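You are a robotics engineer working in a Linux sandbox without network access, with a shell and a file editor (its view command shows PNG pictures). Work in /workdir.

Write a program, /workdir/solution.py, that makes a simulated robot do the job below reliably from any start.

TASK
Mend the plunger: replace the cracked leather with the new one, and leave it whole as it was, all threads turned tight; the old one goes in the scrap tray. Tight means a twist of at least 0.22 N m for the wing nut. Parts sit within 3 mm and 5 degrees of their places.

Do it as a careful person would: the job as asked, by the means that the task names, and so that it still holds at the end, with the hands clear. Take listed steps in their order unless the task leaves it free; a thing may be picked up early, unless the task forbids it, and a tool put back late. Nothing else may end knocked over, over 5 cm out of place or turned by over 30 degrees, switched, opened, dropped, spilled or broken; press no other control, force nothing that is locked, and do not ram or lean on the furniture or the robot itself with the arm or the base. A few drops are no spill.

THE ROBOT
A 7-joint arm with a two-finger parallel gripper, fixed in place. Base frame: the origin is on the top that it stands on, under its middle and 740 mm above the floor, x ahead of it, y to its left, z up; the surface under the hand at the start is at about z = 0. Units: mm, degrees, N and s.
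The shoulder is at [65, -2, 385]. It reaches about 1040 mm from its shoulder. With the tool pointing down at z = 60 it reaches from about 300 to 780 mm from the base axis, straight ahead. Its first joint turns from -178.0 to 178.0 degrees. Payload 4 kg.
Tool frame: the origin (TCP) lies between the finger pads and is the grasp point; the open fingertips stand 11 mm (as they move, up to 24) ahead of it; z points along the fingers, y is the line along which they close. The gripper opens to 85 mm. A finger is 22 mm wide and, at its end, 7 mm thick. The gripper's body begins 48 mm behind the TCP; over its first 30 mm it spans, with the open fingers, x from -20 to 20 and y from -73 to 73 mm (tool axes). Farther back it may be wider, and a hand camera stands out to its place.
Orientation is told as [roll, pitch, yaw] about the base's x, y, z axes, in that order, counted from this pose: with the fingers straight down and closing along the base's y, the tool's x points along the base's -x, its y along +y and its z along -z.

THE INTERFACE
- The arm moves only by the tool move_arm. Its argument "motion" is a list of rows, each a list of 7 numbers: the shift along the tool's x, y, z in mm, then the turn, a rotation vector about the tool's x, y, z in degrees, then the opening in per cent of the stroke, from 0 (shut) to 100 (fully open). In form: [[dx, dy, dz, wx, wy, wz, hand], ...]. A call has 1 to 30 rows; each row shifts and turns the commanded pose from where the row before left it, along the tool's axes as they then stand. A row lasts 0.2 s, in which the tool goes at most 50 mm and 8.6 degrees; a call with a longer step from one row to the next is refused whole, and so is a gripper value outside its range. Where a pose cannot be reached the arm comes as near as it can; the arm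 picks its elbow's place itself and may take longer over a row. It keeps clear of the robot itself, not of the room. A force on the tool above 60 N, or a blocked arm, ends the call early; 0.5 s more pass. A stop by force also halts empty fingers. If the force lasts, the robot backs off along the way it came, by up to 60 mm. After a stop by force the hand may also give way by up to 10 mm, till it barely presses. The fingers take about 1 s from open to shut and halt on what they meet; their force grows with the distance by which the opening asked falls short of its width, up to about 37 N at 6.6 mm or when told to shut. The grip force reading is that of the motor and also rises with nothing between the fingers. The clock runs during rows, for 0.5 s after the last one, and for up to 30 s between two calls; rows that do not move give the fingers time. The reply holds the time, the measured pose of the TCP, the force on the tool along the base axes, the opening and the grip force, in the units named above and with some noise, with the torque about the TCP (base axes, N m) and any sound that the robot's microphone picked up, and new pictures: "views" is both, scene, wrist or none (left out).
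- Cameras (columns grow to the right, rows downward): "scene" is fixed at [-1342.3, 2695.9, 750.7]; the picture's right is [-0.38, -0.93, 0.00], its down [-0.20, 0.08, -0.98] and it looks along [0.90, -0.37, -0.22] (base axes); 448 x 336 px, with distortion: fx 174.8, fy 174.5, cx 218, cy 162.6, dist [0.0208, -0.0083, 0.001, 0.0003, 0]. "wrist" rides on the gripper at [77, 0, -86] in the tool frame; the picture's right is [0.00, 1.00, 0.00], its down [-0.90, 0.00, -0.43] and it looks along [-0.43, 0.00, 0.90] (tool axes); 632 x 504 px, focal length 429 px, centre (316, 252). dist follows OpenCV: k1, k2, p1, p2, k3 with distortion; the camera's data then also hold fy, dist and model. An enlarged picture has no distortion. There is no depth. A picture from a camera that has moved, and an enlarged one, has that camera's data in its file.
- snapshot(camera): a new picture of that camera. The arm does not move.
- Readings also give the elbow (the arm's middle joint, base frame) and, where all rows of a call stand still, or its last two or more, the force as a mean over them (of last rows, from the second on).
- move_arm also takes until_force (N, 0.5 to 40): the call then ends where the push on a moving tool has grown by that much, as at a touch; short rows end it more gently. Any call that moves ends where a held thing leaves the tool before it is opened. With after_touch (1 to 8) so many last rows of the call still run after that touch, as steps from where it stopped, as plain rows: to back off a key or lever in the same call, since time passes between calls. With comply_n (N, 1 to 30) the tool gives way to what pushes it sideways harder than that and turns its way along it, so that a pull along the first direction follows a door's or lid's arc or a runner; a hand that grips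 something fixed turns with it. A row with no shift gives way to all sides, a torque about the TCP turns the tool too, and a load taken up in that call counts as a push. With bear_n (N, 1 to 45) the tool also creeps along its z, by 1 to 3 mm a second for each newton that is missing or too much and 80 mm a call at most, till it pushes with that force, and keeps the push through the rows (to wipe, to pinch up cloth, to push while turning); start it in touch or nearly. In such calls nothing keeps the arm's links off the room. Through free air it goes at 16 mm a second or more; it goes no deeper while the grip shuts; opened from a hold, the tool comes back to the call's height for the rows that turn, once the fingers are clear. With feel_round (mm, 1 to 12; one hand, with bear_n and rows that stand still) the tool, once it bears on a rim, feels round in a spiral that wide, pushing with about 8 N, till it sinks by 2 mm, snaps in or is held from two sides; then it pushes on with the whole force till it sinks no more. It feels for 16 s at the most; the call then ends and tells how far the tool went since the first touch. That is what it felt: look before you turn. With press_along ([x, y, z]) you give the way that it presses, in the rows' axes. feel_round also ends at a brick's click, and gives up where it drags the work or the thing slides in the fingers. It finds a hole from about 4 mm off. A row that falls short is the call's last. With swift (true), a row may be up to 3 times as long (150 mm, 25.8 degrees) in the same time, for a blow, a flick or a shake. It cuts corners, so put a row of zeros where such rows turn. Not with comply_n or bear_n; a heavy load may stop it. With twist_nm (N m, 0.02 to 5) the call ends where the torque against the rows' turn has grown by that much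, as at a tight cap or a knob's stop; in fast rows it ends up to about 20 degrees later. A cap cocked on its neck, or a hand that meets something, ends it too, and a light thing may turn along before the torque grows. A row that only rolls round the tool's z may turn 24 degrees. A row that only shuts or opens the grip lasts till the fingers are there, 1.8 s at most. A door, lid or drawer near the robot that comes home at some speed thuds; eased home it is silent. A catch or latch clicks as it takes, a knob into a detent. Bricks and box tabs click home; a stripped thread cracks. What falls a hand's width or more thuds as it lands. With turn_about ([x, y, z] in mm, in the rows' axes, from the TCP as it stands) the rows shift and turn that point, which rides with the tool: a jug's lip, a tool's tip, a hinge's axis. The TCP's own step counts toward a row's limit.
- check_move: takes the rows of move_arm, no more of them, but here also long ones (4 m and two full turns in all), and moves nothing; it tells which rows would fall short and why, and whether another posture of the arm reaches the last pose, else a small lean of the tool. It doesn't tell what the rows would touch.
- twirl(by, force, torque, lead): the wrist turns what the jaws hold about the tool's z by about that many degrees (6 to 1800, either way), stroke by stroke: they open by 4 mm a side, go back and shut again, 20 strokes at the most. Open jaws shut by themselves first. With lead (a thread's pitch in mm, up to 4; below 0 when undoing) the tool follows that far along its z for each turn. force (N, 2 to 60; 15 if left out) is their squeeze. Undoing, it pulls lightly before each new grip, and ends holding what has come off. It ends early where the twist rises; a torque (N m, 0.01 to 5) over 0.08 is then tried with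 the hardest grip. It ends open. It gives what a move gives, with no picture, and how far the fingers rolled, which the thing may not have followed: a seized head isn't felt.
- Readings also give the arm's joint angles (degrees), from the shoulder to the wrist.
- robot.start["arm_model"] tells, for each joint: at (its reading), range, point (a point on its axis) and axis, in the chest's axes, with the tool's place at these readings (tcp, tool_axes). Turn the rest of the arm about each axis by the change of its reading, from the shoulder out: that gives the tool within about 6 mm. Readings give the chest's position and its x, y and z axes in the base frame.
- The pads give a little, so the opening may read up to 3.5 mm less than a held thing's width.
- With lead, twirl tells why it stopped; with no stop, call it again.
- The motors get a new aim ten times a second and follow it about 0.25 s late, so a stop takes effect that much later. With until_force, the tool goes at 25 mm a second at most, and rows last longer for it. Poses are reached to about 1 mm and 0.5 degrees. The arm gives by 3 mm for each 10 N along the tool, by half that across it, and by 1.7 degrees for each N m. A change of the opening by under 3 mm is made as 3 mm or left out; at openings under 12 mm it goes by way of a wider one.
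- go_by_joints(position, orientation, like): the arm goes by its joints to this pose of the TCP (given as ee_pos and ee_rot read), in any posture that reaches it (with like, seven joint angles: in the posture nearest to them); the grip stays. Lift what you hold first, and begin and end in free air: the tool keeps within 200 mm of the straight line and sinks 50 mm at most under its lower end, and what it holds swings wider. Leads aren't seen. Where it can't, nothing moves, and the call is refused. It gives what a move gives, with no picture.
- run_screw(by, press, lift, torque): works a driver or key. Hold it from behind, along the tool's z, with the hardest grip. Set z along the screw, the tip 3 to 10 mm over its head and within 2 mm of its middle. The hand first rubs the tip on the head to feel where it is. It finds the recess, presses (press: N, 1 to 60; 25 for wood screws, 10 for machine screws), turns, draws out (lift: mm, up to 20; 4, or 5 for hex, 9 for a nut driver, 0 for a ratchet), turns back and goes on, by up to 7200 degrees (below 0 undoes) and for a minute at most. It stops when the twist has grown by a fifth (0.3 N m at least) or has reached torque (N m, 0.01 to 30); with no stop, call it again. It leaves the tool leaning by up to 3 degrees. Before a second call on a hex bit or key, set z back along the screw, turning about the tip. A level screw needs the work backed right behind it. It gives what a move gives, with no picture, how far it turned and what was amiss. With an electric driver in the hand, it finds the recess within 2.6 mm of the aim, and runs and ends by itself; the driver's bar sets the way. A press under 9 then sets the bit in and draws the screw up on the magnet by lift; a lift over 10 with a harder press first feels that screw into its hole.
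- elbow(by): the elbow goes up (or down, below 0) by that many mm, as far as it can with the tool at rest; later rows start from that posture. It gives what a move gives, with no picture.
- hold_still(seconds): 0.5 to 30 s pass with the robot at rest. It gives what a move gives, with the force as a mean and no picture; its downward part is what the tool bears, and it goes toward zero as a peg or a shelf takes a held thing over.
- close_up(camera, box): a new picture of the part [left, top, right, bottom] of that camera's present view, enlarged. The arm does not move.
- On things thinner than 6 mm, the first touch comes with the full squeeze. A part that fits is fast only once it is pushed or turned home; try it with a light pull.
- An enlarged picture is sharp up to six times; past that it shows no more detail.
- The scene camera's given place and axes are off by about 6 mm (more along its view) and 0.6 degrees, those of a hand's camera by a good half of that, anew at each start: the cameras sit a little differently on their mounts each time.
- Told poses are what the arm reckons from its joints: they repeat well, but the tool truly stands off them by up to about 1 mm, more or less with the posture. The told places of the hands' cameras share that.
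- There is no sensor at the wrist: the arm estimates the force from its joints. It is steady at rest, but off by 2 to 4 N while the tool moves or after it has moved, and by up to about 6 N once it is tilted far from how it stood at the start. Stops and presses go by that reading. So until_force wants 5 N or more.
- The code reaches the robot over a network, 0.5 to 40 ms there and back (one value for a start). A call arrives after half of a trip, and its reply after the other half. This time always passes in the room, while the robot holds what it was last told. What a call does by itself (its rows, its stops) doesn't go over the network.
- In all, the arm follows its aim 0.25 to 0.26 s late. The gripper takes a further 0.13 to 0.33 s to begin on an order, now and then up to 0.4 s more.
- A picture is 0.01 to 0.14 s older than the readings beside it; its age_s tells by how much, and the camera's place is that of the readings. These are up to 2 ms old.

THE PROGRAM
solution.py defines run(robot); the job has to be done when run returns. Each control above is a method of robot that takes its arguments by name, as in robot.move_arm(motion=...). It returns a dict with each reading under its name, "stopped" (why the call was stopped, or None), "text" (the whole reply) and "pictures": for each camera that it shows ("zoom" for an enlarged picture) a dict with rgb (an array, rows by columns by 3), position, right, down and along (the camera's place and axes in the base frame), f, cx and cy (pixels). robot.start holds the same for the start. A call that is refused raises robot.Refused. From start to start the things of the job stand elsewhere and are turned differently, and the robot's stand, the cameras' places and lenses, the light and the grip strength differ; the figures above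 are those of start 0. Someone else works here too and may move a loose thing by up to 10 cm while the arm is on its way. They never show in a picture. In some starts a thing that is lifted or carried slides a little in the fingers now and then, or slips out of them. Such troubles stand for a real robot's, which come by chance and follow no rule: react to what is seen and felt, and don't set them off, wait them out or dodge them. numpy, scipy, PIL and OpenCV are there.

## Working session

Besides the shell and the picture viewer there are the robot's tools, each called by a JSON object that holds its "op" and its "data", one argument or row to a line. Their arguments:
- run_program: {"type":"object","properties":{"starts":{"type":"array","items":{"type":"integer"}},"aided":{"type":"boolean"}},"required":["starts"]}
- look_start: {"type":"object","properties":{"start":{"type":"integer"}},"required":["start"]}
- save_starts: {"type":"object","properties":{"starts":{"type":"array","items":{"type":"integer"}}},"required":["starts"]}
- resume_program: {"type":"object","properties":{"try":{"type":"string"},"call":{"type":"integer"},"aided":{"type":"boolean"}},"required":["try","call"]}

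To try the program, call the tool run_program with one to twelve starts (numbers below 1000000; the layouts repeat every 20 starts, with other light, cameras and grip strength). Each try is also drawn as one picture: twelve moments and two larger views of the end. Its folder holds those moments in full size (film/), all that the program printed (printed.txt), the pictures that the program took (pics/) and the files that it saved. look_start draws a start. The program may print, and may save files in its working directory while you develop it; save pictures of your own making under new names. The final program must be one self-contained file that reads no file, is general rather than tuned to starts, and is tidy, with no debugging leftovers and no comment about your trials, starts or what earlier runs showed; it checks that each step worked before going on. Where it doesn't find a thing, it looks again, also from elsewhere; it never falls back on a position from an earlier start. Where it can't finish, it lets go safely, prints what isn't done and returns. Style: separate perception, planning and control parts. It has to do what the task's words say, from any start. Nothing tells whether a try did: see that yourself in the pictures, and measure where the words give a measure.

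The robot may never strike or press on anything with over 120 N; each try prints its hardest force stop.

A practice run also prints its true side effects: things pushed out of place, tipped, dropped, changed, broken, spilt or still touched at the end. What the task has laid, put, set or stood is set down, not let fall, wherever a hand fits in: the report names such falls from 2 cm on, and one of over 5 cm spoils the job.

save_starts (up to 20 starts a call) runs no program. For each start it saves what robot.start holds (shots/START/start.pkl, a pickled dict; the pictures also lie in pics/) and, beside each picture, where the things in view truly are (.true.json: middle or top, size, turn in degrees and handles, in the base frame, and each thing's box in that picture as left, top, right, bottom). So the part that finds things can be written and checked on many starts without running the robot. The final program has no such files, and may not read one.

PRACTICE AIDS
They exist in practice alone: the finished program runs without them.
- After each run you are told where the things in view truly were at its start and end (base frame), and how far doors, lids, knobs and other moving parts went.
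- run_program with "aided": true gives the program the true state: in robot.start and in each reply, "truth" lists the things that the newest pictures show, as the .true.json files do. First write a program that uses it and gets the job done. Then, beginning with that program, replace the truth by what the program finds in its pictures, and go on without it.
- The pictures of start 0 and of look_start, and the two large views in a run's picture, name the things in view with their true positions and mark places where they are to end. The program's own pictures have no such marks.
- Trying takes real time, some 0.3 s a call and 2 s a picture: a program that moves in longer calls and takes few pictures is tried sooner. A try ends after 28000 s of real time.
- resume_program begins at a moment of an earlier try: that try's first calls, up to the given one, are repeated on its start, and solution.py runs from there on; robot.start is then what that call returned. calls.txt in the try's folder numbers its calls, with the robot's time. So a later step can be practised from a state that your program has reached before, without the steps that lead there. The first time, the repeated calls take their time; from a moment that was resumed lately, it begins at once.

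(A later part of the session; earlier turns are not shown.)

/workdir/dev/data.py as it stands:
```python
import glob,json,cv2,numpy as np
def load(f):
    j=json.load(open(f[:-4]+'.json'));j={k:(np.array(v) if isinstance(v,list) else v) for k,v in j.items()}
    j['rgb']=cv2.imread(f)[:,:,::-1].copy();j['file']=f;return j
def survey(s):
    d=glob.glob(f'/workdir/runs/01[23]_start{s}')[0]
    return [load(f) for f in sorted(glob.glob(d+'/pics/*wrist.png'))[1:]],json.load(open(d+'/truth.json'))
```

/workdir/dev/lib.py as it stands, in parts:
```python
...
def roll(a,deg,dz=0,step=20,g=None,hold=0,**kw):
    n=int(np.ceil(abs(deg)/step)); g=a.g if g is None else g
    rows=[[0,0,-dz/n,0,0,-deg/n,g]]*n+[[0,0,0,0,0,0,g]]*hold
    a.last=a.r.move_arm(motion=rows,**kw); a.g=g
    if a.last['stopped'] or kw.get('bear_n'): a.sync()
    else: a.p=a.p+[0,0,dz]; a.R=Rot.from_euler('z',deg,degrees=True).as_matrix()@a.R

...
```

View /workdir/dev/m.png

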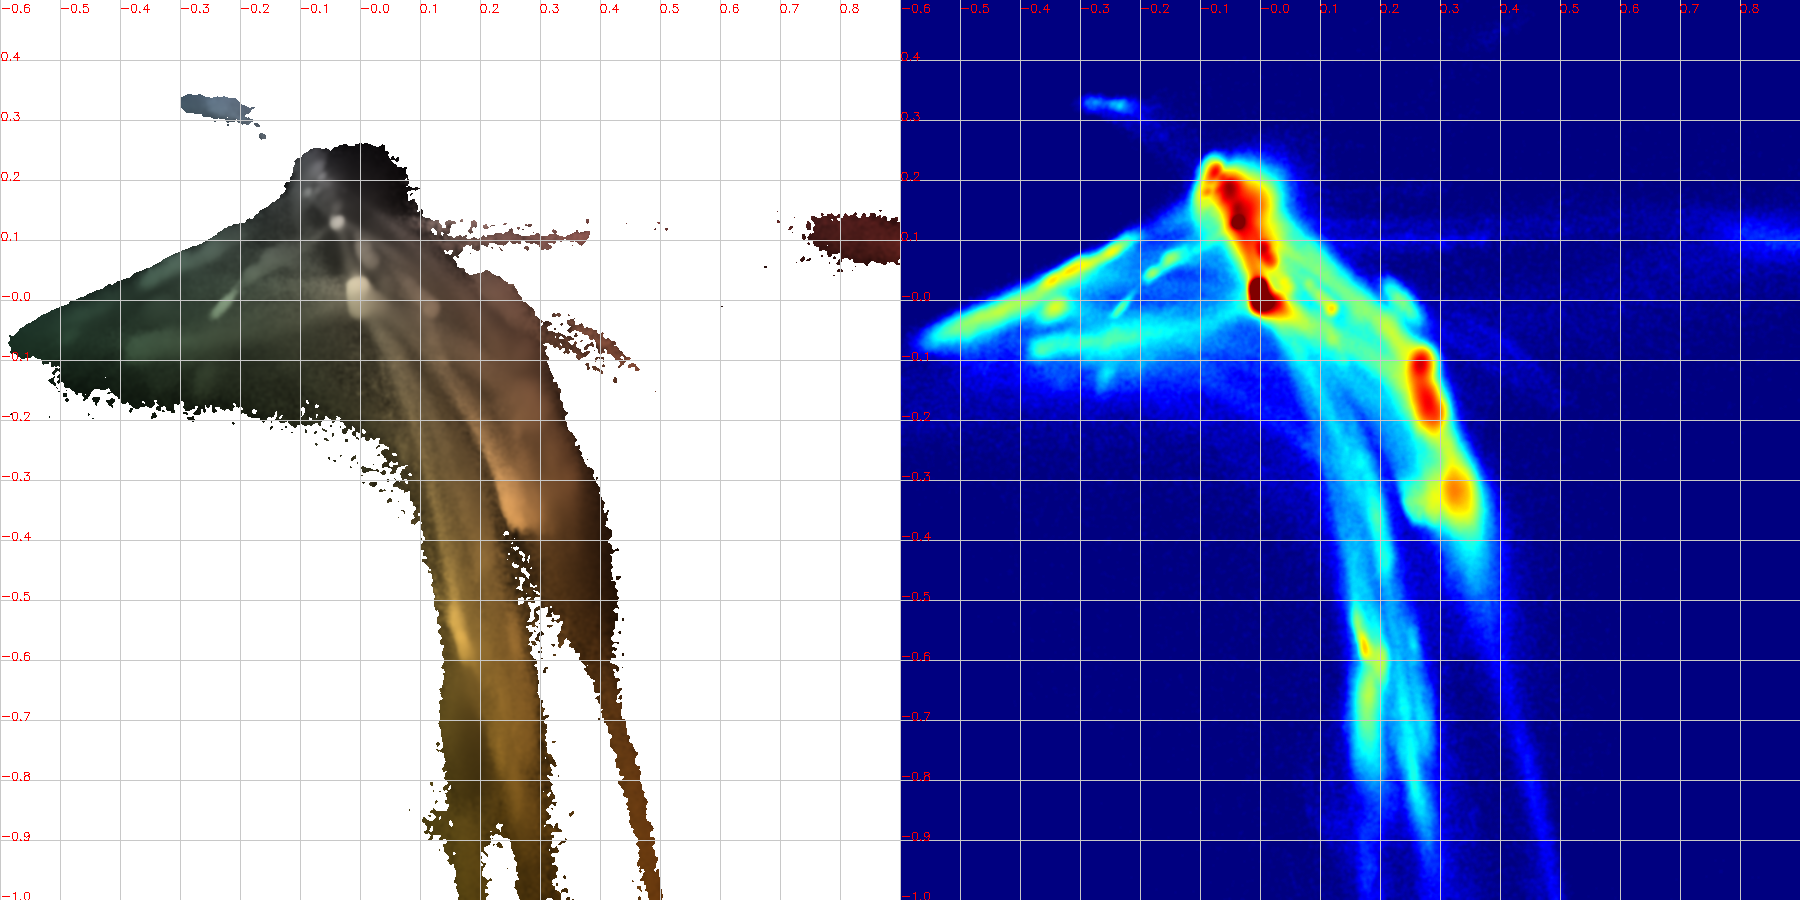

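```bash
cd /workdir
cat > dev/t4.py <<'E'
import sys;sys.path.insert(0,'dev')
from data import *
P,T=survey(int(sys.argv[1]))
ims=[]
for p in P[3:]:
    d=np.array(T['wing nut']['centre'])*[1,1,.6]-p['position'];z=d@p['along'];u,v=p['cx']+p['f']*d@p['right']/z,p['cy']+p['f']*d@p['down']/z
    ims.append(cv2.resize(cv2.getRectSubPix(p['rgb'][:,:,::-1].copy(),(260,260),(u,v)),None,fx=3.5,fy=3.5,interpolation=cv2.INTER_CUBIC))
cv2.imwrite('dev/m.png',np.vstack([np.hstack(ims[:2]),np.hstack(ims[2:])]))
E
python3 dev/t4.py 7; ls runs/008_start9 runs/008_start9/film
```

```text
runs/008_start9:
calls.txt
film
film.png
pics
printed.txt
solution.py

runs/008_start9/film:
00_227s.png
01_239s.png
02_252s.png
03_268s.png
04_282s.png
05_303s.png
06_303s.png
07_320s.png
08_338s.png
09_357s.png
10_376s.png
11_377s.png
```

View /workdir/dev/m.png

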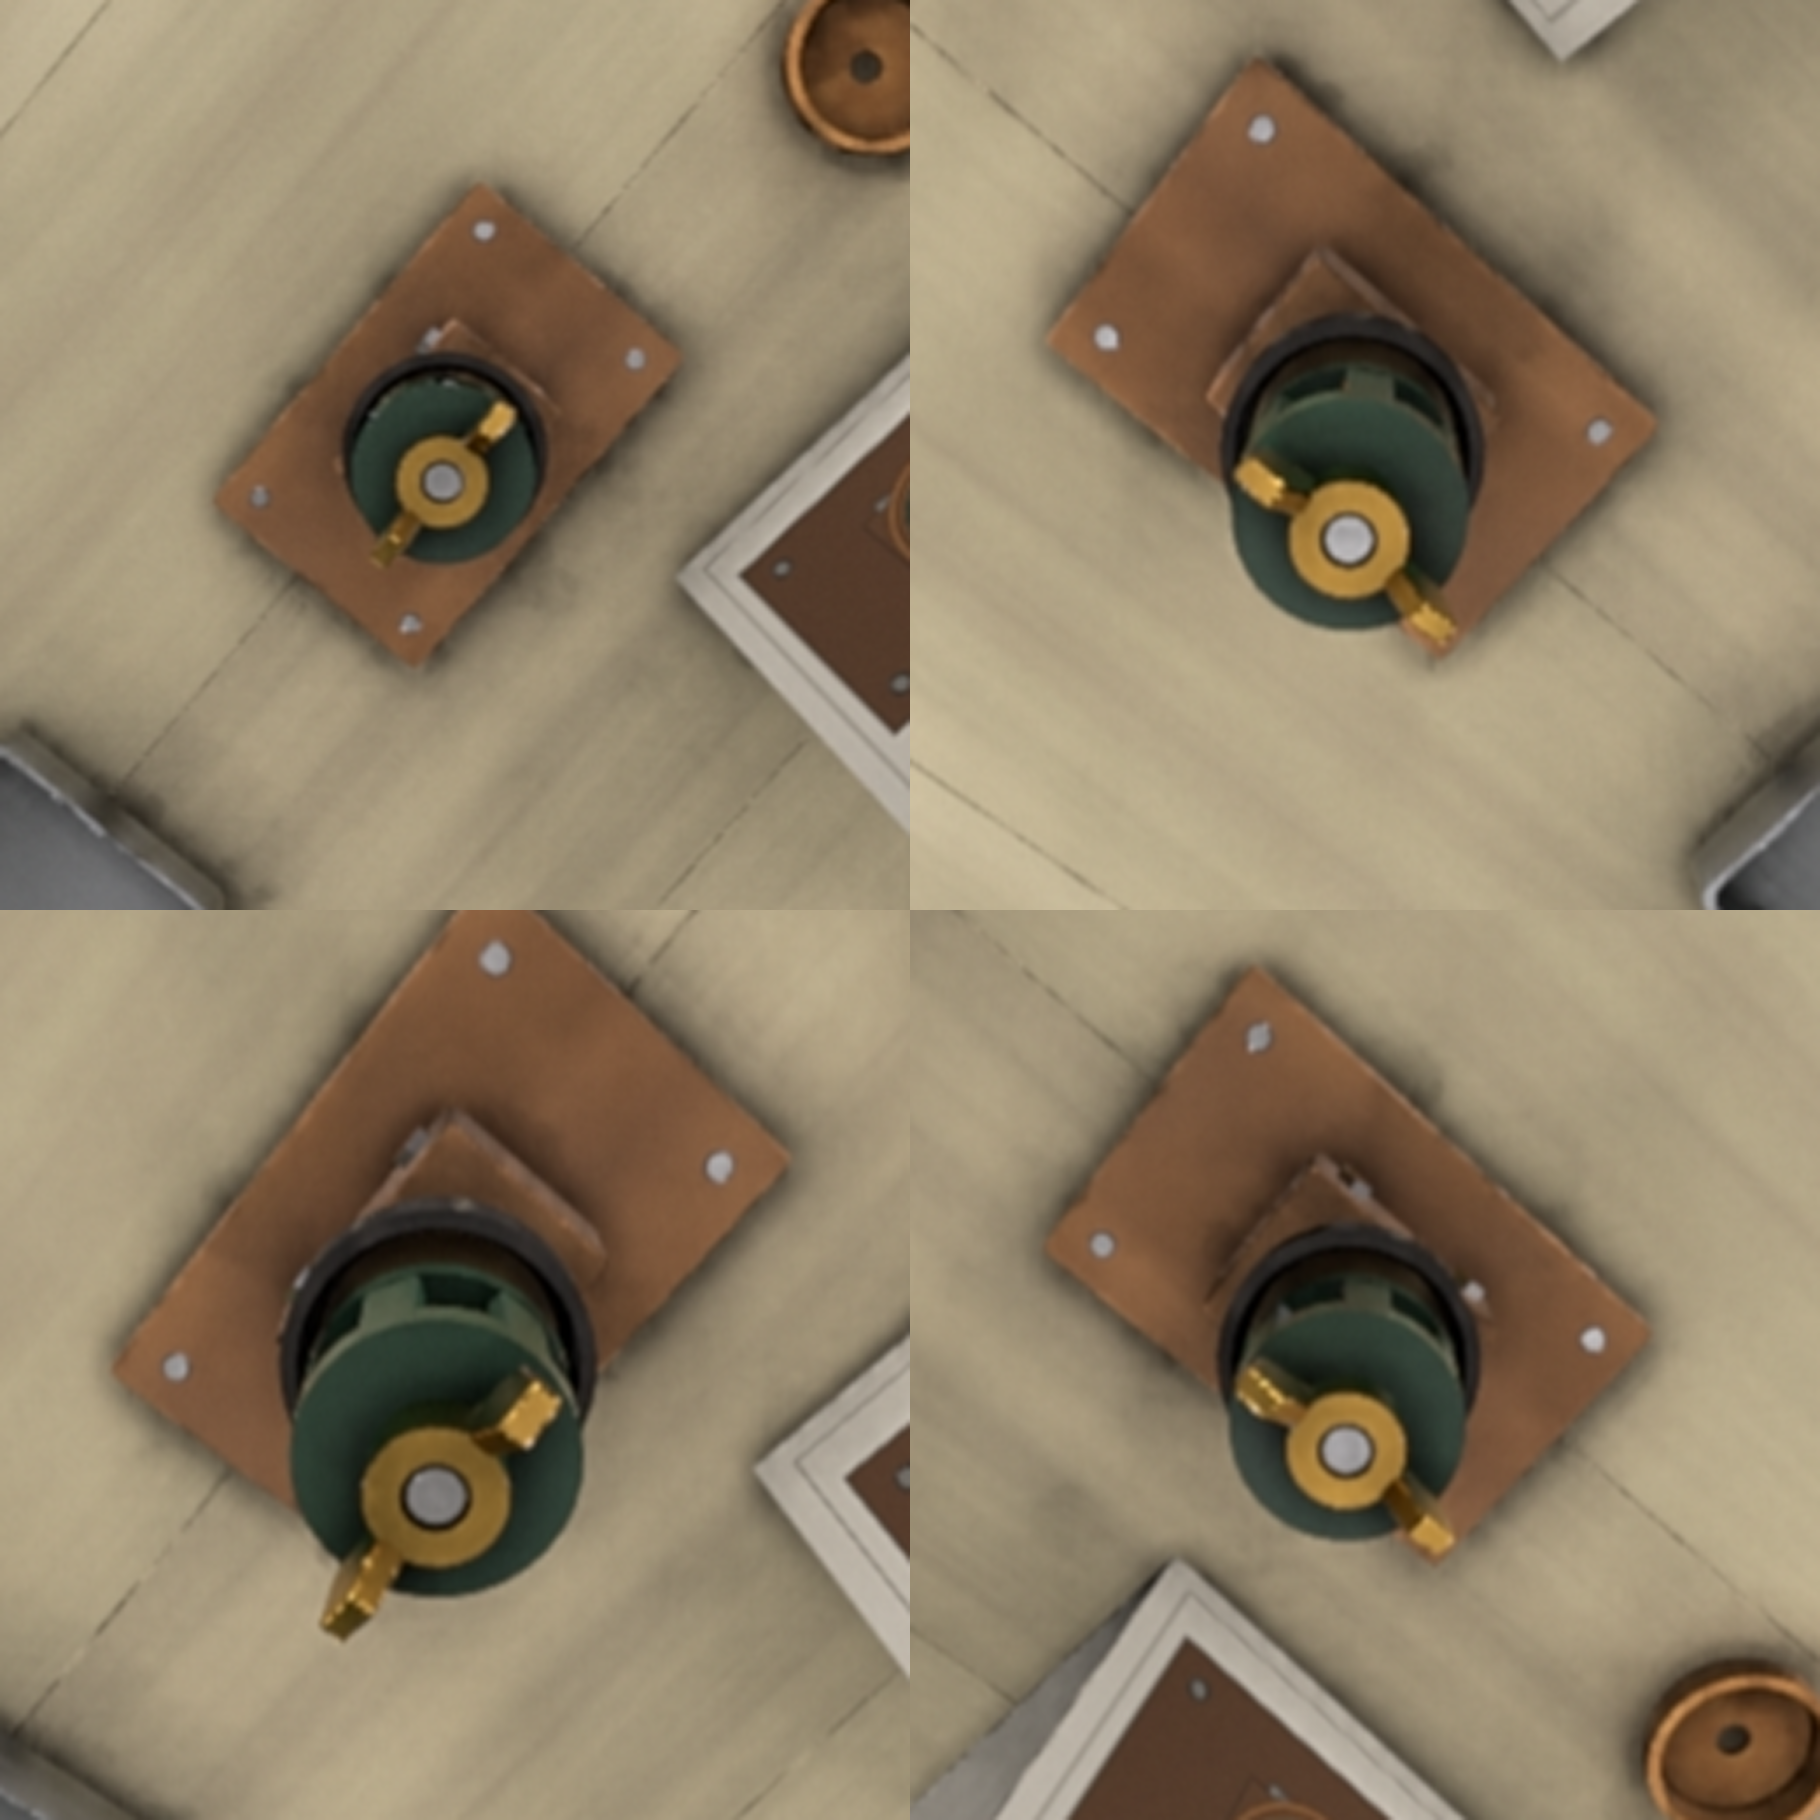

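```bash
cd /workdir; cat > dev/p0_head.py <<'E'
"""Mend the pump plunger: swap its cracked cup leather for the new one.

The wing nut, the valve cage and the brass ring come off the stud and are parked on
the bench, the cracked leather goes into the scrap tray, and the stack is built up
again on the new leather and screwed tight.

Units are mm, degrees, N and N m. A pose is a 4 x 4 matrix in the robot's base frame.
"""
import itertools

import cv2
import numpy as np
from scipy.optimize import least_squares
from scipy.spatial import cKDTree
from scipy.spatial.transform import Rotation


class Trouble(Exception):
    """A step cannot be finished."""


# ======================================================================== geometry

UP = np.array([0., 0., 1.])
TOOL_DOWN = np.diag([-1., 1., -1., 1.])
CAMERA_IN_TOOL = np.array([77., 0., -86.])


def pose_of(position=(0, 0, 0), rpy=(0, 0, 0)):
    pose = np.eye(4)
    pose[:3, :3] = Rotation.from_euler('xyz', rpy, degrees=True).as_matrix()
    pose[:3, 3] = position
    return pose


def tool_pose(position, yaw, lean=0., roll=0.):
    """Fingers down, turned by yaw; a positive lean lifts the camera's side."""
    return pose_of(position, (roll, lean, yaw)) @ TOOL_DOWN


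def tool_angles(pose):
    """Roll, lean and yaw of a tool pose."""
    return Rotation.from_matrix((pose @ TOOL_DOWN)[:3, :3]).as_euler('xyz', degrees=True)


def twist_pose(twist):
    """Pose of a shift and a rotation vector."""
    pose = np.eye(4)
    pose[:3, :3] = Rotation.from_rotvec(twist[3:], degrees=True).as_matrix()
    pose[:3, 3] = twist[:3]
    return pose


def twist_of(pose):
    return np.r_[pose[:3, 3], Rotation.from_matrix(pose[:3, :3]).as_rotvec(degrees=True)]


def level_poses(xy, yaws):
    """A stack of upright poses on the bench."""
    poses = np.tile(np.eye(4), (len(xy), 1, 1))
    cos, sin = np.cos(np.radians(yaws)), np.sin(np.radians(yaws))
    poses[:, 0, 0], poses[:, 0, 1], poses[:, 1, 0], poses[:, 1, 1] = cos, -sin, sin, cos
    poses[:, :2, 3] = xy
    return poses


def inverse(pose):
    return np.linalg.inv(pose)


def placed(pose, points):
    """The points carried by one pose, or by each of a stack of poses."""
    return points @ np.swapaxes(pose[..., :3, :3], -1, -2) + pose[..., None, :3, 3]


def shifted(pose, shift):
    return pose_of(shift) @ pose


def raised(pose, height):
    return shifted(pose, height * UP)


def wrapped(angle, period=360.):
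    return (angle + period / 2) % period - period / 2


def bearing(vector):
    return np.degrees(np.arctan2(vector[1], vector[0]))


def heading(angle):
    return np.array([np.cos(np.radians(angle)), np.sin(np.radians(angle)), 0.])


def tilt_of(pose):
    return np.degrees(np.arccos(np.clip(pose[2, 2], -1, 1)))


def circle(radius, z, count=24, centre=(0, 0)):
    angle = (np.arange(count) + .5) * 2 * np.pi / count
    return np.c_[centre[0] + radius * np.cos(angle), centre[1] + radius * np.sin(angle),
                 np.full(count, float(z))]


def polygon(corners, spacing):
    """Points along the sides of a closed polygon."""
    corners = np.asarray(corners, float)
    return np.vstack([np.linspace(a, b, int(np.ceil(np.linalg.norm(b - a) / spacing)), False)
                      for a, b in zip(corners, np.roll(corners, -1, 0))])


def rectangle(half_x, half_y, z, spacing):
    return polygon([(half_x, half_y, z), (-half_x, half_y, z),
                    (-half_x, -half_y, z), (half_x, -half_y, z)], spacing)


def lattice(*axes):
    return np.array(list(itertools.product(*axes)), float)


E
cat > dev/p1_see.py <<'E'
# ====================================================================== perception

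# Tests on a pixel's red and blue (log ratios to green) and its log brightness, all three
# counted from the bench's own, which takes out the light and the camera's colour cast.
COLOURS = {
    'bench': lambda r, b, v: (np.hypot(r - .005, b) < .05) & (v > -1),
    'paper': lambda r, b, v: (np.hypot(r + .04, b - .135) < .04) & (v > -.6),
    'steel': lambda r, b, v: (np.hypot(r + .08, b - .21) < .05) & (v > -.75),
    'bright': lambda r, b, v: (np.hypot(r + .04, b - .17) < .13) & (v > -.6),
    'green': lambda r, b, v: (r < -.15) & (b < .15) & (v < -.3),
    'red': lambda r, b, v: r > .5,
    'brass': lambda r, b, v: (b < -.18) & (r > .02) & (r < -.5 * b + .02) & (r < .33),
    'tan': lambda r, b, v: (b < -.24) & (r > .2) & (r > -.5 * b + .02),
    'brown': lambda r, b, v: (r > .18) & (r < .4) & (b > -.25) & (b < -.03),
    'black': lambda r, b, v: (np.hypot(r, b - .15) < .15) & (v < -.9),
}


def log_colour(rgb):
    logs = np.log(cv2.GaussianBlur(rgb.astype(np.float32), (0, 0), 1) + 4)
    return np.dstack([logs[..., 0] - logs[..., 1], logs[..., 2] - logs[..., 1], logs.mean(2)])


def bench_colour(pictures):
    """The yellowest of the colours that fill much of the pictures."""
    pixels = np.vstack([log_colour(p['rgb'])[:300:3, ::3].reshape(-1, 3) for p in pictures])
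    seeds = pixels[::37]
    share = cKDTree(pixels[:, :2]).query_ball_point(seeds[:, :2], .03, return_length=True)
    common = seeds[share > .3 * share.max()]
    colour = common[np.argmin(common[:, 1])]
    for _ in range(5):
        colour = np.median(pixels[np.linalg.norm(pixels[:, :2] - colour[:2], axis=1) < .04], 0)
    return colour


def finger_reach(gap):
    """How far the fingertips stand ahead of the TCP at this opening."""
    return np.interp(gap, [0, 21, 45, 58, 85], [24, 23.5, 21.3, 19, 11])


class View:
    """A wrist picture, with the camera's pose and the picture's colour classes."""

    def __init__(self, picture, tool, gap, bench, mount=None):
        self.tool = tool
        self.told = np.eye(4)
        axes = np.array([picture['right'], picture['down'], picture['along']]).T
        self.told[:3, :3] = Rotation.from_matrix(axes).as_matrix()
        self.told[:3, 3] = picture['position']
        self.camera = self.told if mount is None else self.told @ mount
        self.focal = picture['f']
        self.centre = np.array([picture['cx'], picture['cy']]) - .5
        self.image = cv2.GaussianBlur(picture['rgb'].astype(np.float32), (0, 0), .7)
        self.bench = bench
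        self.free = self._beside_fingers(gap, slack=4 if mount is None else .5)
        self._rgb, self._masks = picture['rgb'], {}

    def _beside_fingers(self, gap, slack):
        free = np.ones(self.image.shape[:2], np.uint8)
        inner, tip = gap / 2 - slack, finger_reach(gap) + slack
        pad = lattice((-11 - slack, 11 + slack), (inner, gap / 2 + 10 + slack), (tip, -45))
        link = lattice((-20, 20), (inner + 6, 95), (-25, -50))
        back = lattice((14,), (inner + 6, gap / 2 + 20 + slack), (tip - 12,))
        for side, block in itertools.product((1, -1), (pad, np.vstack([link, back]))):
            corners = self.project(placed(self.tool, block * (1, side, 1)))
            cv2.fillConvexPoly(free, cv2.convexHull(corners.round().astype(np.int32)), 0)
        return free.astype(bool)

    def mask(self, colours):
        """Where the picture has one of these colours (names parted by blanks)."""
        if colours not in self._masks:
            channels = np.moveaxis(log_colour(self._rgb) - self.bench, 2, 0)
            tests = [COLOURS[name](*channels) for name in colours.split()]
            self._masks[colours] = np.any(tests, 0) & self.free
        return self._masks[colours]

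    def project(self, points, camera=None):
        camera = self.camera if camera is None else camera
        local = (points - camera[:3, 3]) @ camera[:3, :3]
        return self.centre + self.focal * local[..., :2] / np.maximum(local[..., 2:], 1)

    def unproject(self, pixels, z):
        """Where the rays through the pixels come down to the height z."""
        rays = np.c_[(pixels - self.centre) / self.focal, np.ones(len(pixels))]
        rays = rays @ self.camera[:3, :3].T
        return self.camera[:3, 3] + rays * (z - self.camera[2, 3]) / np.minimum(rays[:, 2:], -.05)

    def lookup(self, mask, points):
        """The mask's value at each point's pixel; false outside the picture."""
        column, row = np.moveaxis(self.project(points).round().astype(int), -1, 0)
        height, width = mask.shape
        inside = (column >= 0) & (column < width) & (row >= 0) & (row < height)
        return inside & mask[row.clip(0, height - 1), column.clip(0, width - 1)]


def rim(radius, z, face, side=0, centre=(0, 0), count=None):
    """Edge samples of a circle: point, tangent and the normals of the two faces that meet.

    face is +1 or -1 as the flat face looks up or down, side is 1 on an outer wall."""
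    points = circle(radius, z, count or int(12 + 2 * radius), centre)
    radial = (points - (*centre, z)) / radius
    flat = np.tile(face * UP, (len(points), 1))
    return np.stack([points, np.cross(UP, radial), flat, radial if side else flat], 1)


class Shape:
    """A thing's looks, in its own frame.

    probes: (colours, points) that show these colours; the first probe's first point is
    the anchor from which a search starts. rims: its edges. walls: (radius, bottom, top)
    of round walls, whose outlines are edges too. period: its turn symmetry, 0 if round."""

    def __init__(self, probes, rims=(), walls=(), period=0, grain=6):
        self.probes, self.walls, self.period, self.grain = probes, walls, period, grain
        self.rims = np.concatenate(rims) if rims else np.zeros((0, 4, 3))

    def edges(self, pose, eye):
        """Points and tangents of the edges that face the eye, in the thing's frame."""
        eye = placed(inverse(pose), eye[None])[0]
        facing = np.einsum('nkd,nd->nk', self.rims[:, 2:], eye - self.rims[:, 0]).max(1) > 0
        points, tangents = [self.rims[facing, 0]], [self.rims[facing, 1]]
        for radius, bottom, top in self.walls:
            if np.hypot(*eye[:2]) > 1.3 * radius:
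                spread = np.degrees(np.arccos(radius / np.hypot(*eye[:2])))
                heights = np.arange(bottom + 1.5, top - 1, 2.5)[:, None] * UP
                for side in (1, -1):
                    points.append(radius * heading(bearing(eye) + side * spread) + heights)
                    tangents.append(np.tile(UP, (len(heights), 1)))
        return np.vstack(points), np.vstack(tangents)


def likeness(views, shape, poses):
    """For each pose, how well the probes meet their colours: 0 to 1."""
    score = np.ones(len(poses))
    for colours, points in shape.probes:
        world = placed(poses, points)
        hits = sum(view.lookup(view.mask(colours), world).mean(1) for view in views)
        seen = sum(view.lookup(view.free, world).mean(1) for view in views)
        score *= (hits + .02) / (np.maximum(seen, .7) + .02)
    return score ** (1 / len(shape.probes))


def align(views, shape, pose, reach, turn=0.):
    """The likest pose near this one, shifted along the bench and turned about the vertical."""
    while True:
        steps = np.linspace(-1, 1, 7)
        trials = lattice(steps * reach, steps * reach, steps * turn if turn else (0,))
        poses = level_poses(trials[:, :2] + pose[:2, 3], trials[:, 2])
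        scores = likeness(views, shape, poses @ shifted(pose, -pose[:3, 3] * (1, 1, 0)))
        best = trials[scores > scores.max() - .01].mean(0)
        pose = pose_of((*(best[:2] + pose[:2, 3]), 0), (0, 0, best[2])) @ shifted(
            pose, -pose[:3, 3] * (1, 1, 0))
        if reach < shape.grain / 2:
            return pose, likeness(views, shape, pose[None])[0]
        reach, turn = reach / 2, turn / 2


def search(views, shape, allowed=None):
    """The likest pose of a thing that stands anywhere on the bench, and its score."""
    colours, (anchor, *_) = shape.probes[0]
    step = 360 / 60 if shape.period else 0
    yaws = np.arange(0, shape.period, step) if step else np.zeros(1)
    best = (None, 0.)
    for view in views:
        pixels = np.argwhere(view.mask(colours))[::3, ::-1]
        spots = view.unproject(pixels, anchor[2])[:, :2]
        spots = np.unique((spots / shape.grain).round(), axis=0) * shape.grain
        spots = spots[np.hypot(*spots.T) < 1200]
        if allowed is not None:
            spots = spots[allowed(spots)]
        if not len(spots):
            continue
        trials = [level_poses(spots, yaw) @ pose_of(-anchor * (1, 1, 0)) for yaw in yaws]
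        scores = np.concatenate([likeness([view], shape, poses) for poses in trials])
        found = align([view], shape, np.concatenate(trials)[np.argmax(scores)], shape.grain, step)
        best = max(best, found, key=lambda item: item[1])
    return best


def edge_offsets(view, points, tangents, reach):
    """For each model point: how its pixel moves across the edge as the point moves, how
    many pixels away the picture's edge lies, and how clear that edge is."""
    pixels = view.project(points)
    along = view.project(points + .1 * tangents) - pixels
    normals = along[:, ::-1] * (1, -1) / (np.linalg.norm(along, axis=1)[:, None] + 1e-9)
    slopes = np.stack([((view.project(points + .01 * axis) - pixels) * normals).sum(1) / .01
                       for axis in np.eye(3)], 1)
    span = max(reach * np.median(np.linalg.norm(slopes, axis=1)), 1.5)
    steps = np.arange(-np.ceil(2 * span) - 2, np.ceil(2 * span) + 3) / 2
    grid = (pixels[:, None] + steps[:, None] * normals[:, None]).astype(np.float32)
    profile = cv2.remap(view.image, grid[..., 0], grid[..., 1], cv2.INTER_CUBIC,
                        borderMode=cv2.BORDER_REPLICATE)
    contrast = np.linalg.norm(profile[:, 2:] - profile[:, :-2], axis=2)
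    before, middle, after = contrast[:, :-2], contrast[:, 1:-1], contrast[:, 2:]
    peaks = np.sqrt(middle) * ((middle >= before) & (middle > after))
    peaks = peaks * np.exp(-.5 * (steps[2:-2] / span) ** 2)
    pick = (np.arange(len(points)), peaks.argmax(1))
    bend = np.minimum(before[pick] + after[pick] - 2 * middle[pick], -1e-6)
    offsets = steps[2:-2][pick[1]] + np.clip((before[pick] - after[pick]) / bend / 4, -.25, .25)
    clearness = np.clip((middle[pick] - 2.5) / 6, 0, 1) * (peaks[pick] > 0)
    return slopes, offsets, clearness


def fit_edges(views, shape, pose, play, axes=np.eye(3), reach=2.5):
    """Fit a pose to the pictures' edges. play is the spread allowed for the three shifts
    and three turns along axes. Returns the pose and the share of the edges that were met."""
    start, twist, play = pose, np.zeros(6), np.maximum(play, 1e-3)
    about = np.eye(4)
    about[:3, :3], about[:3, 3] = axes, placed(pose, shape.rims[:, 0]).mean(0)
    for reach in np.geomspace(reach, .5, 5):
        rows, offsets, clearness = [], [], []
        for view in views:
            points, tangents = shape.edges(pose, view.camera[:3, 3])
            points, tangents = placed(pose, points), tangents @ pose[:3, :3].T
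            seen = view.lookup(view.free, points)
            if seen.sum() > 5:
                slopes, away, clear = edge_offsets(view, points[seen], tangents[seen], reach)
                turns = np.radians(np.cross(points[seen] - about[:3, 3], slopes))
                rows.append(np.c_[slopes @ axes, turns @ axes])
                offsets.append(away)
                clearness.append(clear)
        if not rows:
            return start, 0.
        rows, offsets, clearness = np.vstack(rows), np.hstack(offsets), np.hstack(clearness)
        step = np.zeros(6)
        for scale in np.geomspace(max(2 * np.median(abs(offsets)), .5), .5, 6):
            weights = clearness / (1 + ((offsets - rows @ step) / scale) ** 2) ** 2
            step = np.linalg.solve(rows.T * weights @ rows + np.diag(play ** -2.),
                                   rows.T * weights @ offsets - twist / play ** 2)
        twist = twist + step
        pose = about @ twist_pose(twist) @ inverse(about) @ start
    return pose, np.mean(clearness * (abs(offsets - rows @ step) < .8))


E
cat > dev/t5.py <<'E'
import sys;sys.path.insert(0,'dev')
from data import *
exec(open('dev/p0_head.py').read()+open('dev/p1_see.py').read())
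def tool_of(p):
    C=np.eye(4);C[:3,:3]=Rotation.from_matrix(np.array([p['right'],p['down'],p['along']]).T).as_matrix();C[:3,3]=p['position']
    M=np.eye(4);s,c=.4324,.9016;M[:3,:3]=Rotation.from_matrix(np.array([[0,1,0],[-c,0,-s],[-s,0,c]]).T).as_matrix();M[:3,3]=[77,0,-86]
    return C@inverse(M)
PAL=dict(bench=(200,200,120),paper=(255,255,255),steel=(100,140,255),green=(0,160,0),red=(255,0,0),brass=(255,220,0),tan=(255,120,0),brown=(130,60,30),black=(60,0,90))
def paint(v):
    o=np.full(v.image.shape,110,np.uint8)
    for k,c in PAL.items(): o[v.mask(k)]=c
    o[~v.free]=(v.image[~v.free]*.6+[0,60,60]).clip(0,255)
    return o[:,:,::-1]
if __name__=='__main__':
    ims=[]
    for s in range(20):
        P,T=survey(s);b=bench_colour(P[:3]);print(s,b.round(3),end='; ')
        p=P[int(sys.argv[1])];v=View(p,tool_of(p),85,b)
        i=cv2.resize(paint(v),(474,378),interpolation=cv2.INTER_AREA); cv2.putText(i,str(s),(4,16),0,.6,(0,0,255),2); ims.append(i)
    cv2.imwrite('dev/m.png',np.vstack([np.hstack(ims[i:i+5]) for i in range(0,20,5)]))
E
time python3 dev/t5.py 1
```

```text
0 [ 0.049 -0.201  5.01 ]; 1 [ 0.054 -0.186  5.055]; 2 [ 0.04  -0.134  5.161]; 3 [ 0.062 -0.191  5.002]; 4 [ 0.052 -0.164  5.025]; 5 [ 0.052 -0.164  5.132]; 6 [ 0.055 -0.141  4.951]; 7 [ 0.076 -0.195  5.071]; 8 [ 0.022 -0.13   4.947]; 9 [ 0.068 -0.182  4.849]; 10 [ 0.032 -0.187  4.909]; 11 [ 0.056 -0.154  4.965]; 12 [ 0.063 -0.197  4.856]; 13 [ 0.091 -0.185  4.787]; 14 [ 0.097 -0.187  4.943]; 15 [ 0.08  -0.21   5.228]; 16 [ 0.085 -0.18   4.911]; 17 [ 0.2   -0.267  4.908]; 18 [ 0.114 -0.249  5.017]; 19 [ 0.057 -0.14   5.091]; 
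real	0m5.708s
user	0m5.494s
sys	0m0.265s
```

View /workdir/dev/m.png

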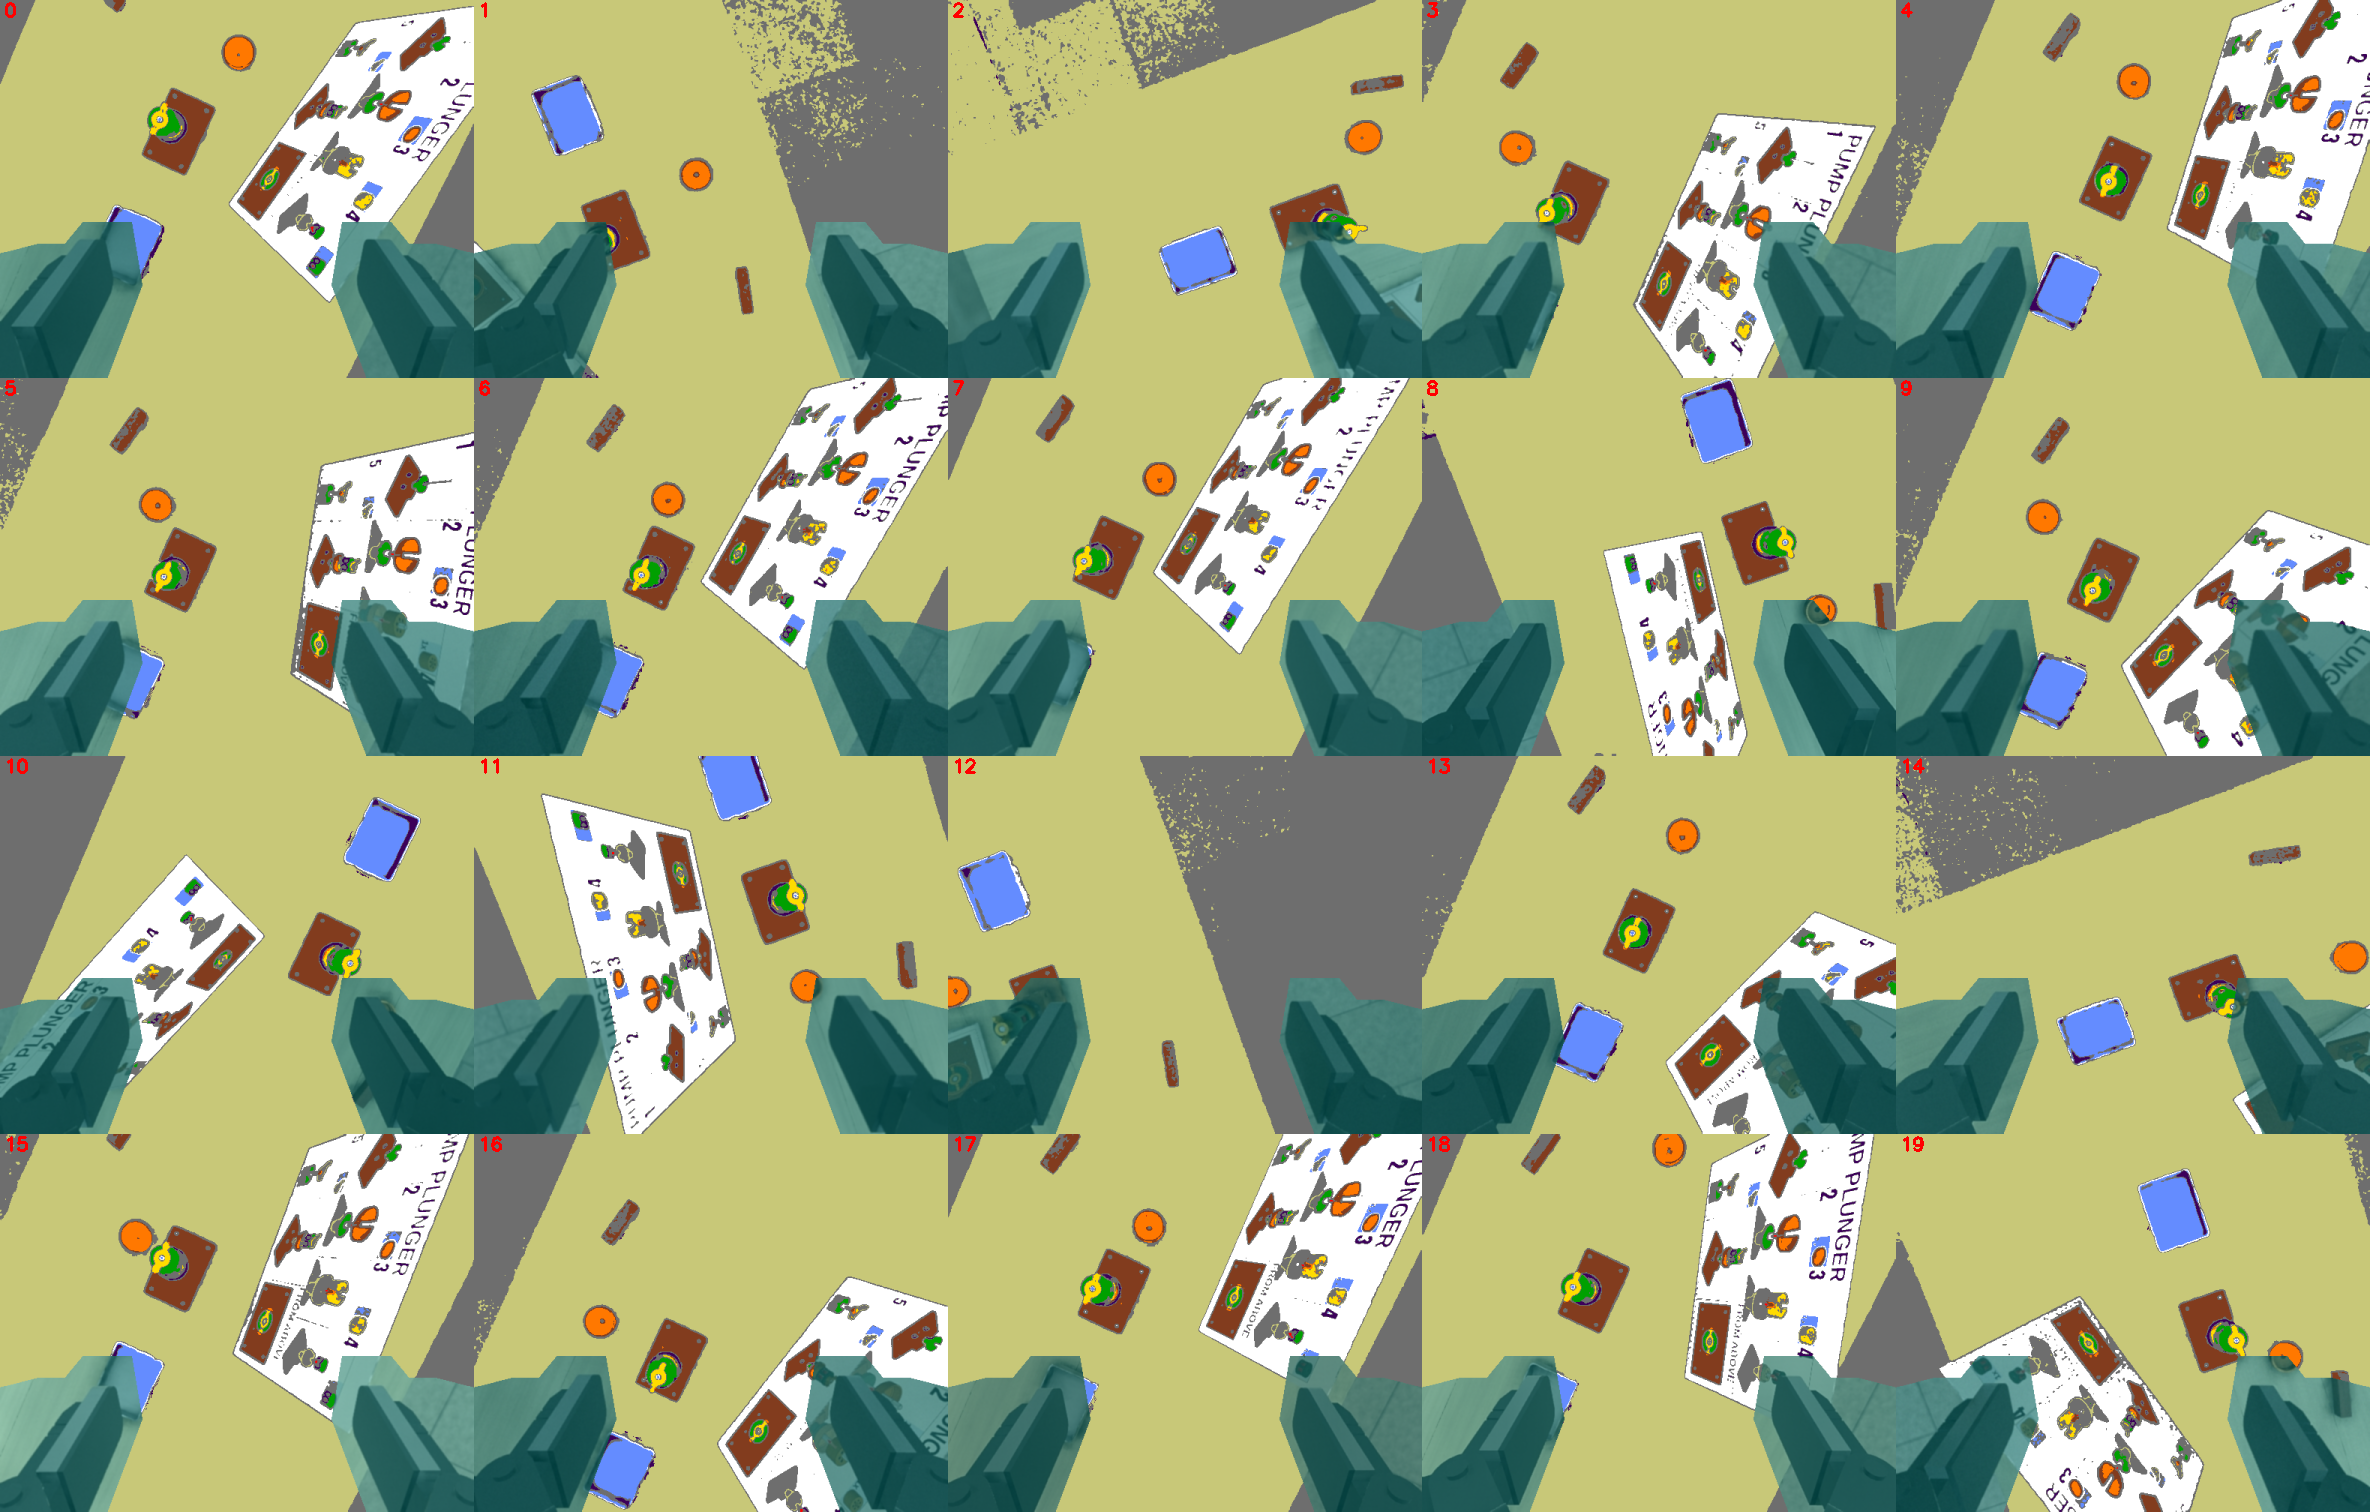

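```bash
cd /workdir; cat > dev/t6.py <<'E'
import sys;sys.path.insert(0,'dev')
from t5 import *
np.set_printoptions(precision=2,suppress=True,linewidth=200)
SCREW=Shape([('bright',circle(2,0,8)),('brown',circle(6.5,0,12))],[rim(3.6,0,1)],grain=2)
HUB=Shape([('brass',circle(8,0,16)),('bright',circle(2,-1,8))],[rim(10.5,0,1),rim(5.3,0,1)],grain=2)
TOP=Shape([('green',circle(20,0,16))],[rim(22.5,0,1)],grain=2)
obs=[]
for s in range(20):
    P,T=survey(s);b=bench_colour(P[:3]);c=np.array(T['wing nut']['centre']);W=pose_of((c[0],c[1],0),(0,0,T['wing nut']['yaw']))
    for k,p in enumerate(P[3:]):
        v=View(p,tool_of(p),85,b)
        for i,(sh,x) in enumerate([(SCREW,(a*58,bb*33,10)) for a in(1,-1) for bb in(1,-1)]+[(HUB,(0,0,158))]):
            g,sc=align([v],sh,W@pose_of(x),12)
            if sc<.6: continue
            g,q=fit_edges([v],sh,g,(2,2,0,0,0,0),reach=1.5)
            if i==4 and s<3: print(s,k,i,g[:3,3]-c,sc.round(2),q.round(2))
            if q>.4: obs.append((s,v,i,v.project(g[:3,3]),W))
print(len(obs))
def res(x):
    out=[]
    for s,v,i,uv,W in obs:
        m=x[4+8*s:12+8*s];X=(x[0]*(1 if i<2 else -1),x[1]*(1 if i%2==0 else -1),x[2]) if i<4 else (0,0,x[3])
        out.append(v.project(placed(shifted(W,(*m[6:],0)),np.array([X]))[0],v.told@twist_pose(m[:6]))-uv)
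    m=x[4:].reshape(20,8)
    return np.r_[np.ravel(out),(m/[3,3,3,.4,.4,.4,1,1]*.3).ravel()]
r=least_squares(res,np.r_[58,33,10,158,np.zeros(160)],loss='soft_l1',f_scale=.3,max_nfev=12)
print(r.x[:4]);m=r.x[4:].reshape(20,8);print(m);print(m.mean(0),m.std(0));e=r.fun[:2*len(obs)].reshape(-1,2);ii=np.array([o[2] for o in obs]);print(e[ii<4].std(0),e[ii==4].std(0))
print([survey(s)[1]['wing nut']['centre'][:2] for s in range(20)])
E
time python3 dev/t6.py
```

```text
0 0 4 [1.36 1.66 3.  ] 1.0 0.71
0 1 4 [ 3.15 -4.49  3.  ] 1.0 0.66
0 2 4 [2.66 1.72 3.  ] 1.0 0.54
0 3 4 [-2.88  2.33  3.  ] 1.0 0.6
1 0 4 [ 3.04 -0.23  3.  ] 1.0 0.82
1 1 4 [ 0.37 -2.88  3.  ] 1.0 0.93
1 2 4 [ 2.85 -0.17  3.  ] 1.0 0.93
1 3 4 [0.64 1.12 3.  ] 1.0 0.91
2 0 4 [-1.35 -2.85  3.  ] 1.0 0.96
2 1 4 [-3.63  1.85  3.  ] 1.0 0.93
2 2 4 [-1.31 -2.25  3.  ] 1.0 0.96
2 3 4 [ 1.91 -0.04  3.  ] 1.0 0.95
337
[ 58.24  33.19  11.57 157.83]
[[ 0.86  2.64  5.75 -0.09 -0.01 -0.17  0.2  -1.12]
 [-1.11  2.56 -3.37  0.2  -0.12  0.15  0.3  -0.73]
 [-1.32  0.02 -3.22  0.07 -0.42  0.48 -0.87  0.86]
 [ 0.27 -0.63 -3.3  -0.13 -0.19 -0.13  1.74 -0.03]
 [-1.88  0.22  1.93  0.02 -0.26  0.37 -1.18  0.5 ]
 [ 1.39  1.14 -1.27  0.41 -0.01 -0.27  0.63 -0.55]
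 [-0.76  0.51  1.38 -0.03 -0.22 -0.24 -0.23  0.71]
 [ 3.46  0.07 -0.6   0.09 -0.09 -0.26 -0.3  -0.32]
 [-2.88  0.45  4.82 -0.04 -0.14  0.23  0.27 -0.58]
 [-0.64 -3.33  0.16 -0.14 -0.01 -0.29  0.34 -0.83]
 [-1.32  0.04 -0.68 -0.2   0.11  0.1  -0.82 -0.47]
 [-1.52  1.3   2.58 -0.22  0.12 -0.45  0.17 -1.18]
 [ 2.29 -4.49 -5.44 -0.38 -0.03  0.33 -0.63  1.62]
 [-1.54  5.03  2.37  0.08  0.02  0.09  1.15 -0.24]
 [-0.26  2.32 -1.75 -0.02 -0.    0.28 -0.73 -0.27]
 [ 0.11 -2.54  2.47 -0.03  0.06 -0.07 -0.7  -1.78]
 [-3.13  2.   -0.12  0.52  0.02 -0.33 -1.41  0.16]
 [ 0.5  -2.77  1.17  0.23  0.55 -0.03  0.84 -0.31]
 [-1.95 -0.06 -3.21 -0.09  0.06  0.12  0.98 -0.36]
 [ 1.63 -3.67  2.09 -0.44 -0.16 -0.38  0.73 -0.46]]
[-0.39  0.04  0.09 -0.01 -0.04 -0.02  0.02 -0.27] [1.67 2.36 2.86 0.23 0.19 0.27 0.83 0.75]
[0.79 0.76] [0.43 0.55]
[[550.0, 380.0], [339.0, 368.0], [552.0, -14.0], [400.0, 380.0], [500.0, 280.0], [450.0, 330.0], [450.0, 330.0], [450.0, 380.0], [622.0, 85.0], [450.0, 280.0], [550.0, 70.0], [622.0, 155.0], [269.0, 438.0], [500.0, 280.0], [481.0, 57.0], [550.0, 380.0], [400.0, 280.0], [500.0, 380.0], [500.0, 380.0], [552.0, 85.0]]
real	0m21.417s
user	0m21.502s
sys	0m0.872s
```

```bash
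cd /workdir; cat > dev/t7.py <<'E'
import sys;sys.path.insert(0,'dev')
from t5 import *
np.set_printoptions(precision=2,suppress=True,linewidth=200)
B=np.array([0.068,-0.182,4.849]);M=twist_pose(np.array([-0.64,-3.33,0.16,-0.14,-0.01,-0.29]))
def V(f,gap=85):
    p=load(f'runs/{f[:3]}_start9/pics/{f[4:]}.png');return View(p,tool_of(p),gap,B,M)
def draw(v,sh,pose,size=200,out=760):
    pts,_=sh.edges(pose,v.camera[:3,3]);X=placed(pose,pts);uv=v.project(X);c=(uv.min(0)+uv.max(0))/2;size=int(max(np.ptp(uv,axis=0))*1.25)+10;k=out/size
    im=cv2.warpAffine(np.ascontiguousarray(v._rgb[:,:,::-1]),np.array([[k,0,out/2-k*c[0]],[0,k,out/2-k*c[1]]]),(out,out),flags=cv2.INTER_CUBIC)
    im=(255*(im/255.)**.7).astype(np.uint8)
    for q,s in zip((uv-c)*k+out/2,v.lookup(v.free,X)): cv2.circle(im,tuple((q*16).round().astype(int)),24,(0,0,255) if s else (255,0,0),-1,cv2.LINE_AA,4)
    return im
def tile(ims,cols,out='dev/m.png'):
    ims=list(ims)
    while len(ims)%cols: ims.append(np.zeros_like(ims[0]))
    cv2.imwrite(out,np.vstack([np.hstack(ims[i:i+cols]) for i in range(0,len(ims),cols)]))
if __name__=='__main__':
    W=pose_of((450.34,279.17,0),(0,0,180))
    def wing():
        prof=np.array([(10.5,0,15),(15.5,0,23.5),(24,0,23.5),(24,0,14),(10.5,0,2)])
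        out=[]
        for sx in(1,-1):
          for sy in (1,-1):
            p=polygon(prof,1.5)*(sx,1,1)+(0,2.5*sy,0);t=np.roll(p,-1,0)-p
            out.append(np.stack([p,t,np.tile((0,sy,0),(len(p),1)),np.tile((0,-sy,0),(len(p),1))],1))
        return out
    NUT=Shape([],[rim(10.5,15,1,1),rim(5.3,15,1),rim(10.5,0,-1,1)]+wing(),[(10.5,0,15)])
    ST=Shape([],[rim(10.5,158,1,1),rim(5.3,158,1),rim(10.5,143,-1,1),rim(22.5,143,1,1),rim(22.5,107,-1,1),rim(29,94,1,1),rim(26,94,1),rim(29,79,-1,1),rim(26.5,75,-1,1)],[(22.5,94,143)])
    ims=[]
    for f in ('003_011_zoom','003_014_zoom','003_018_zoom'):
        v=V(f);ims.append(draw(v,NUT,raised(W,143)))
    for f in ('003_011_zoom','003_014_zoom','003_018_zoom'):
        v=V(f);ims.append(draw(v,ST,W))
    tile(ims,3)
E
python3 dev/t7.py
```

```text
(no output)
```

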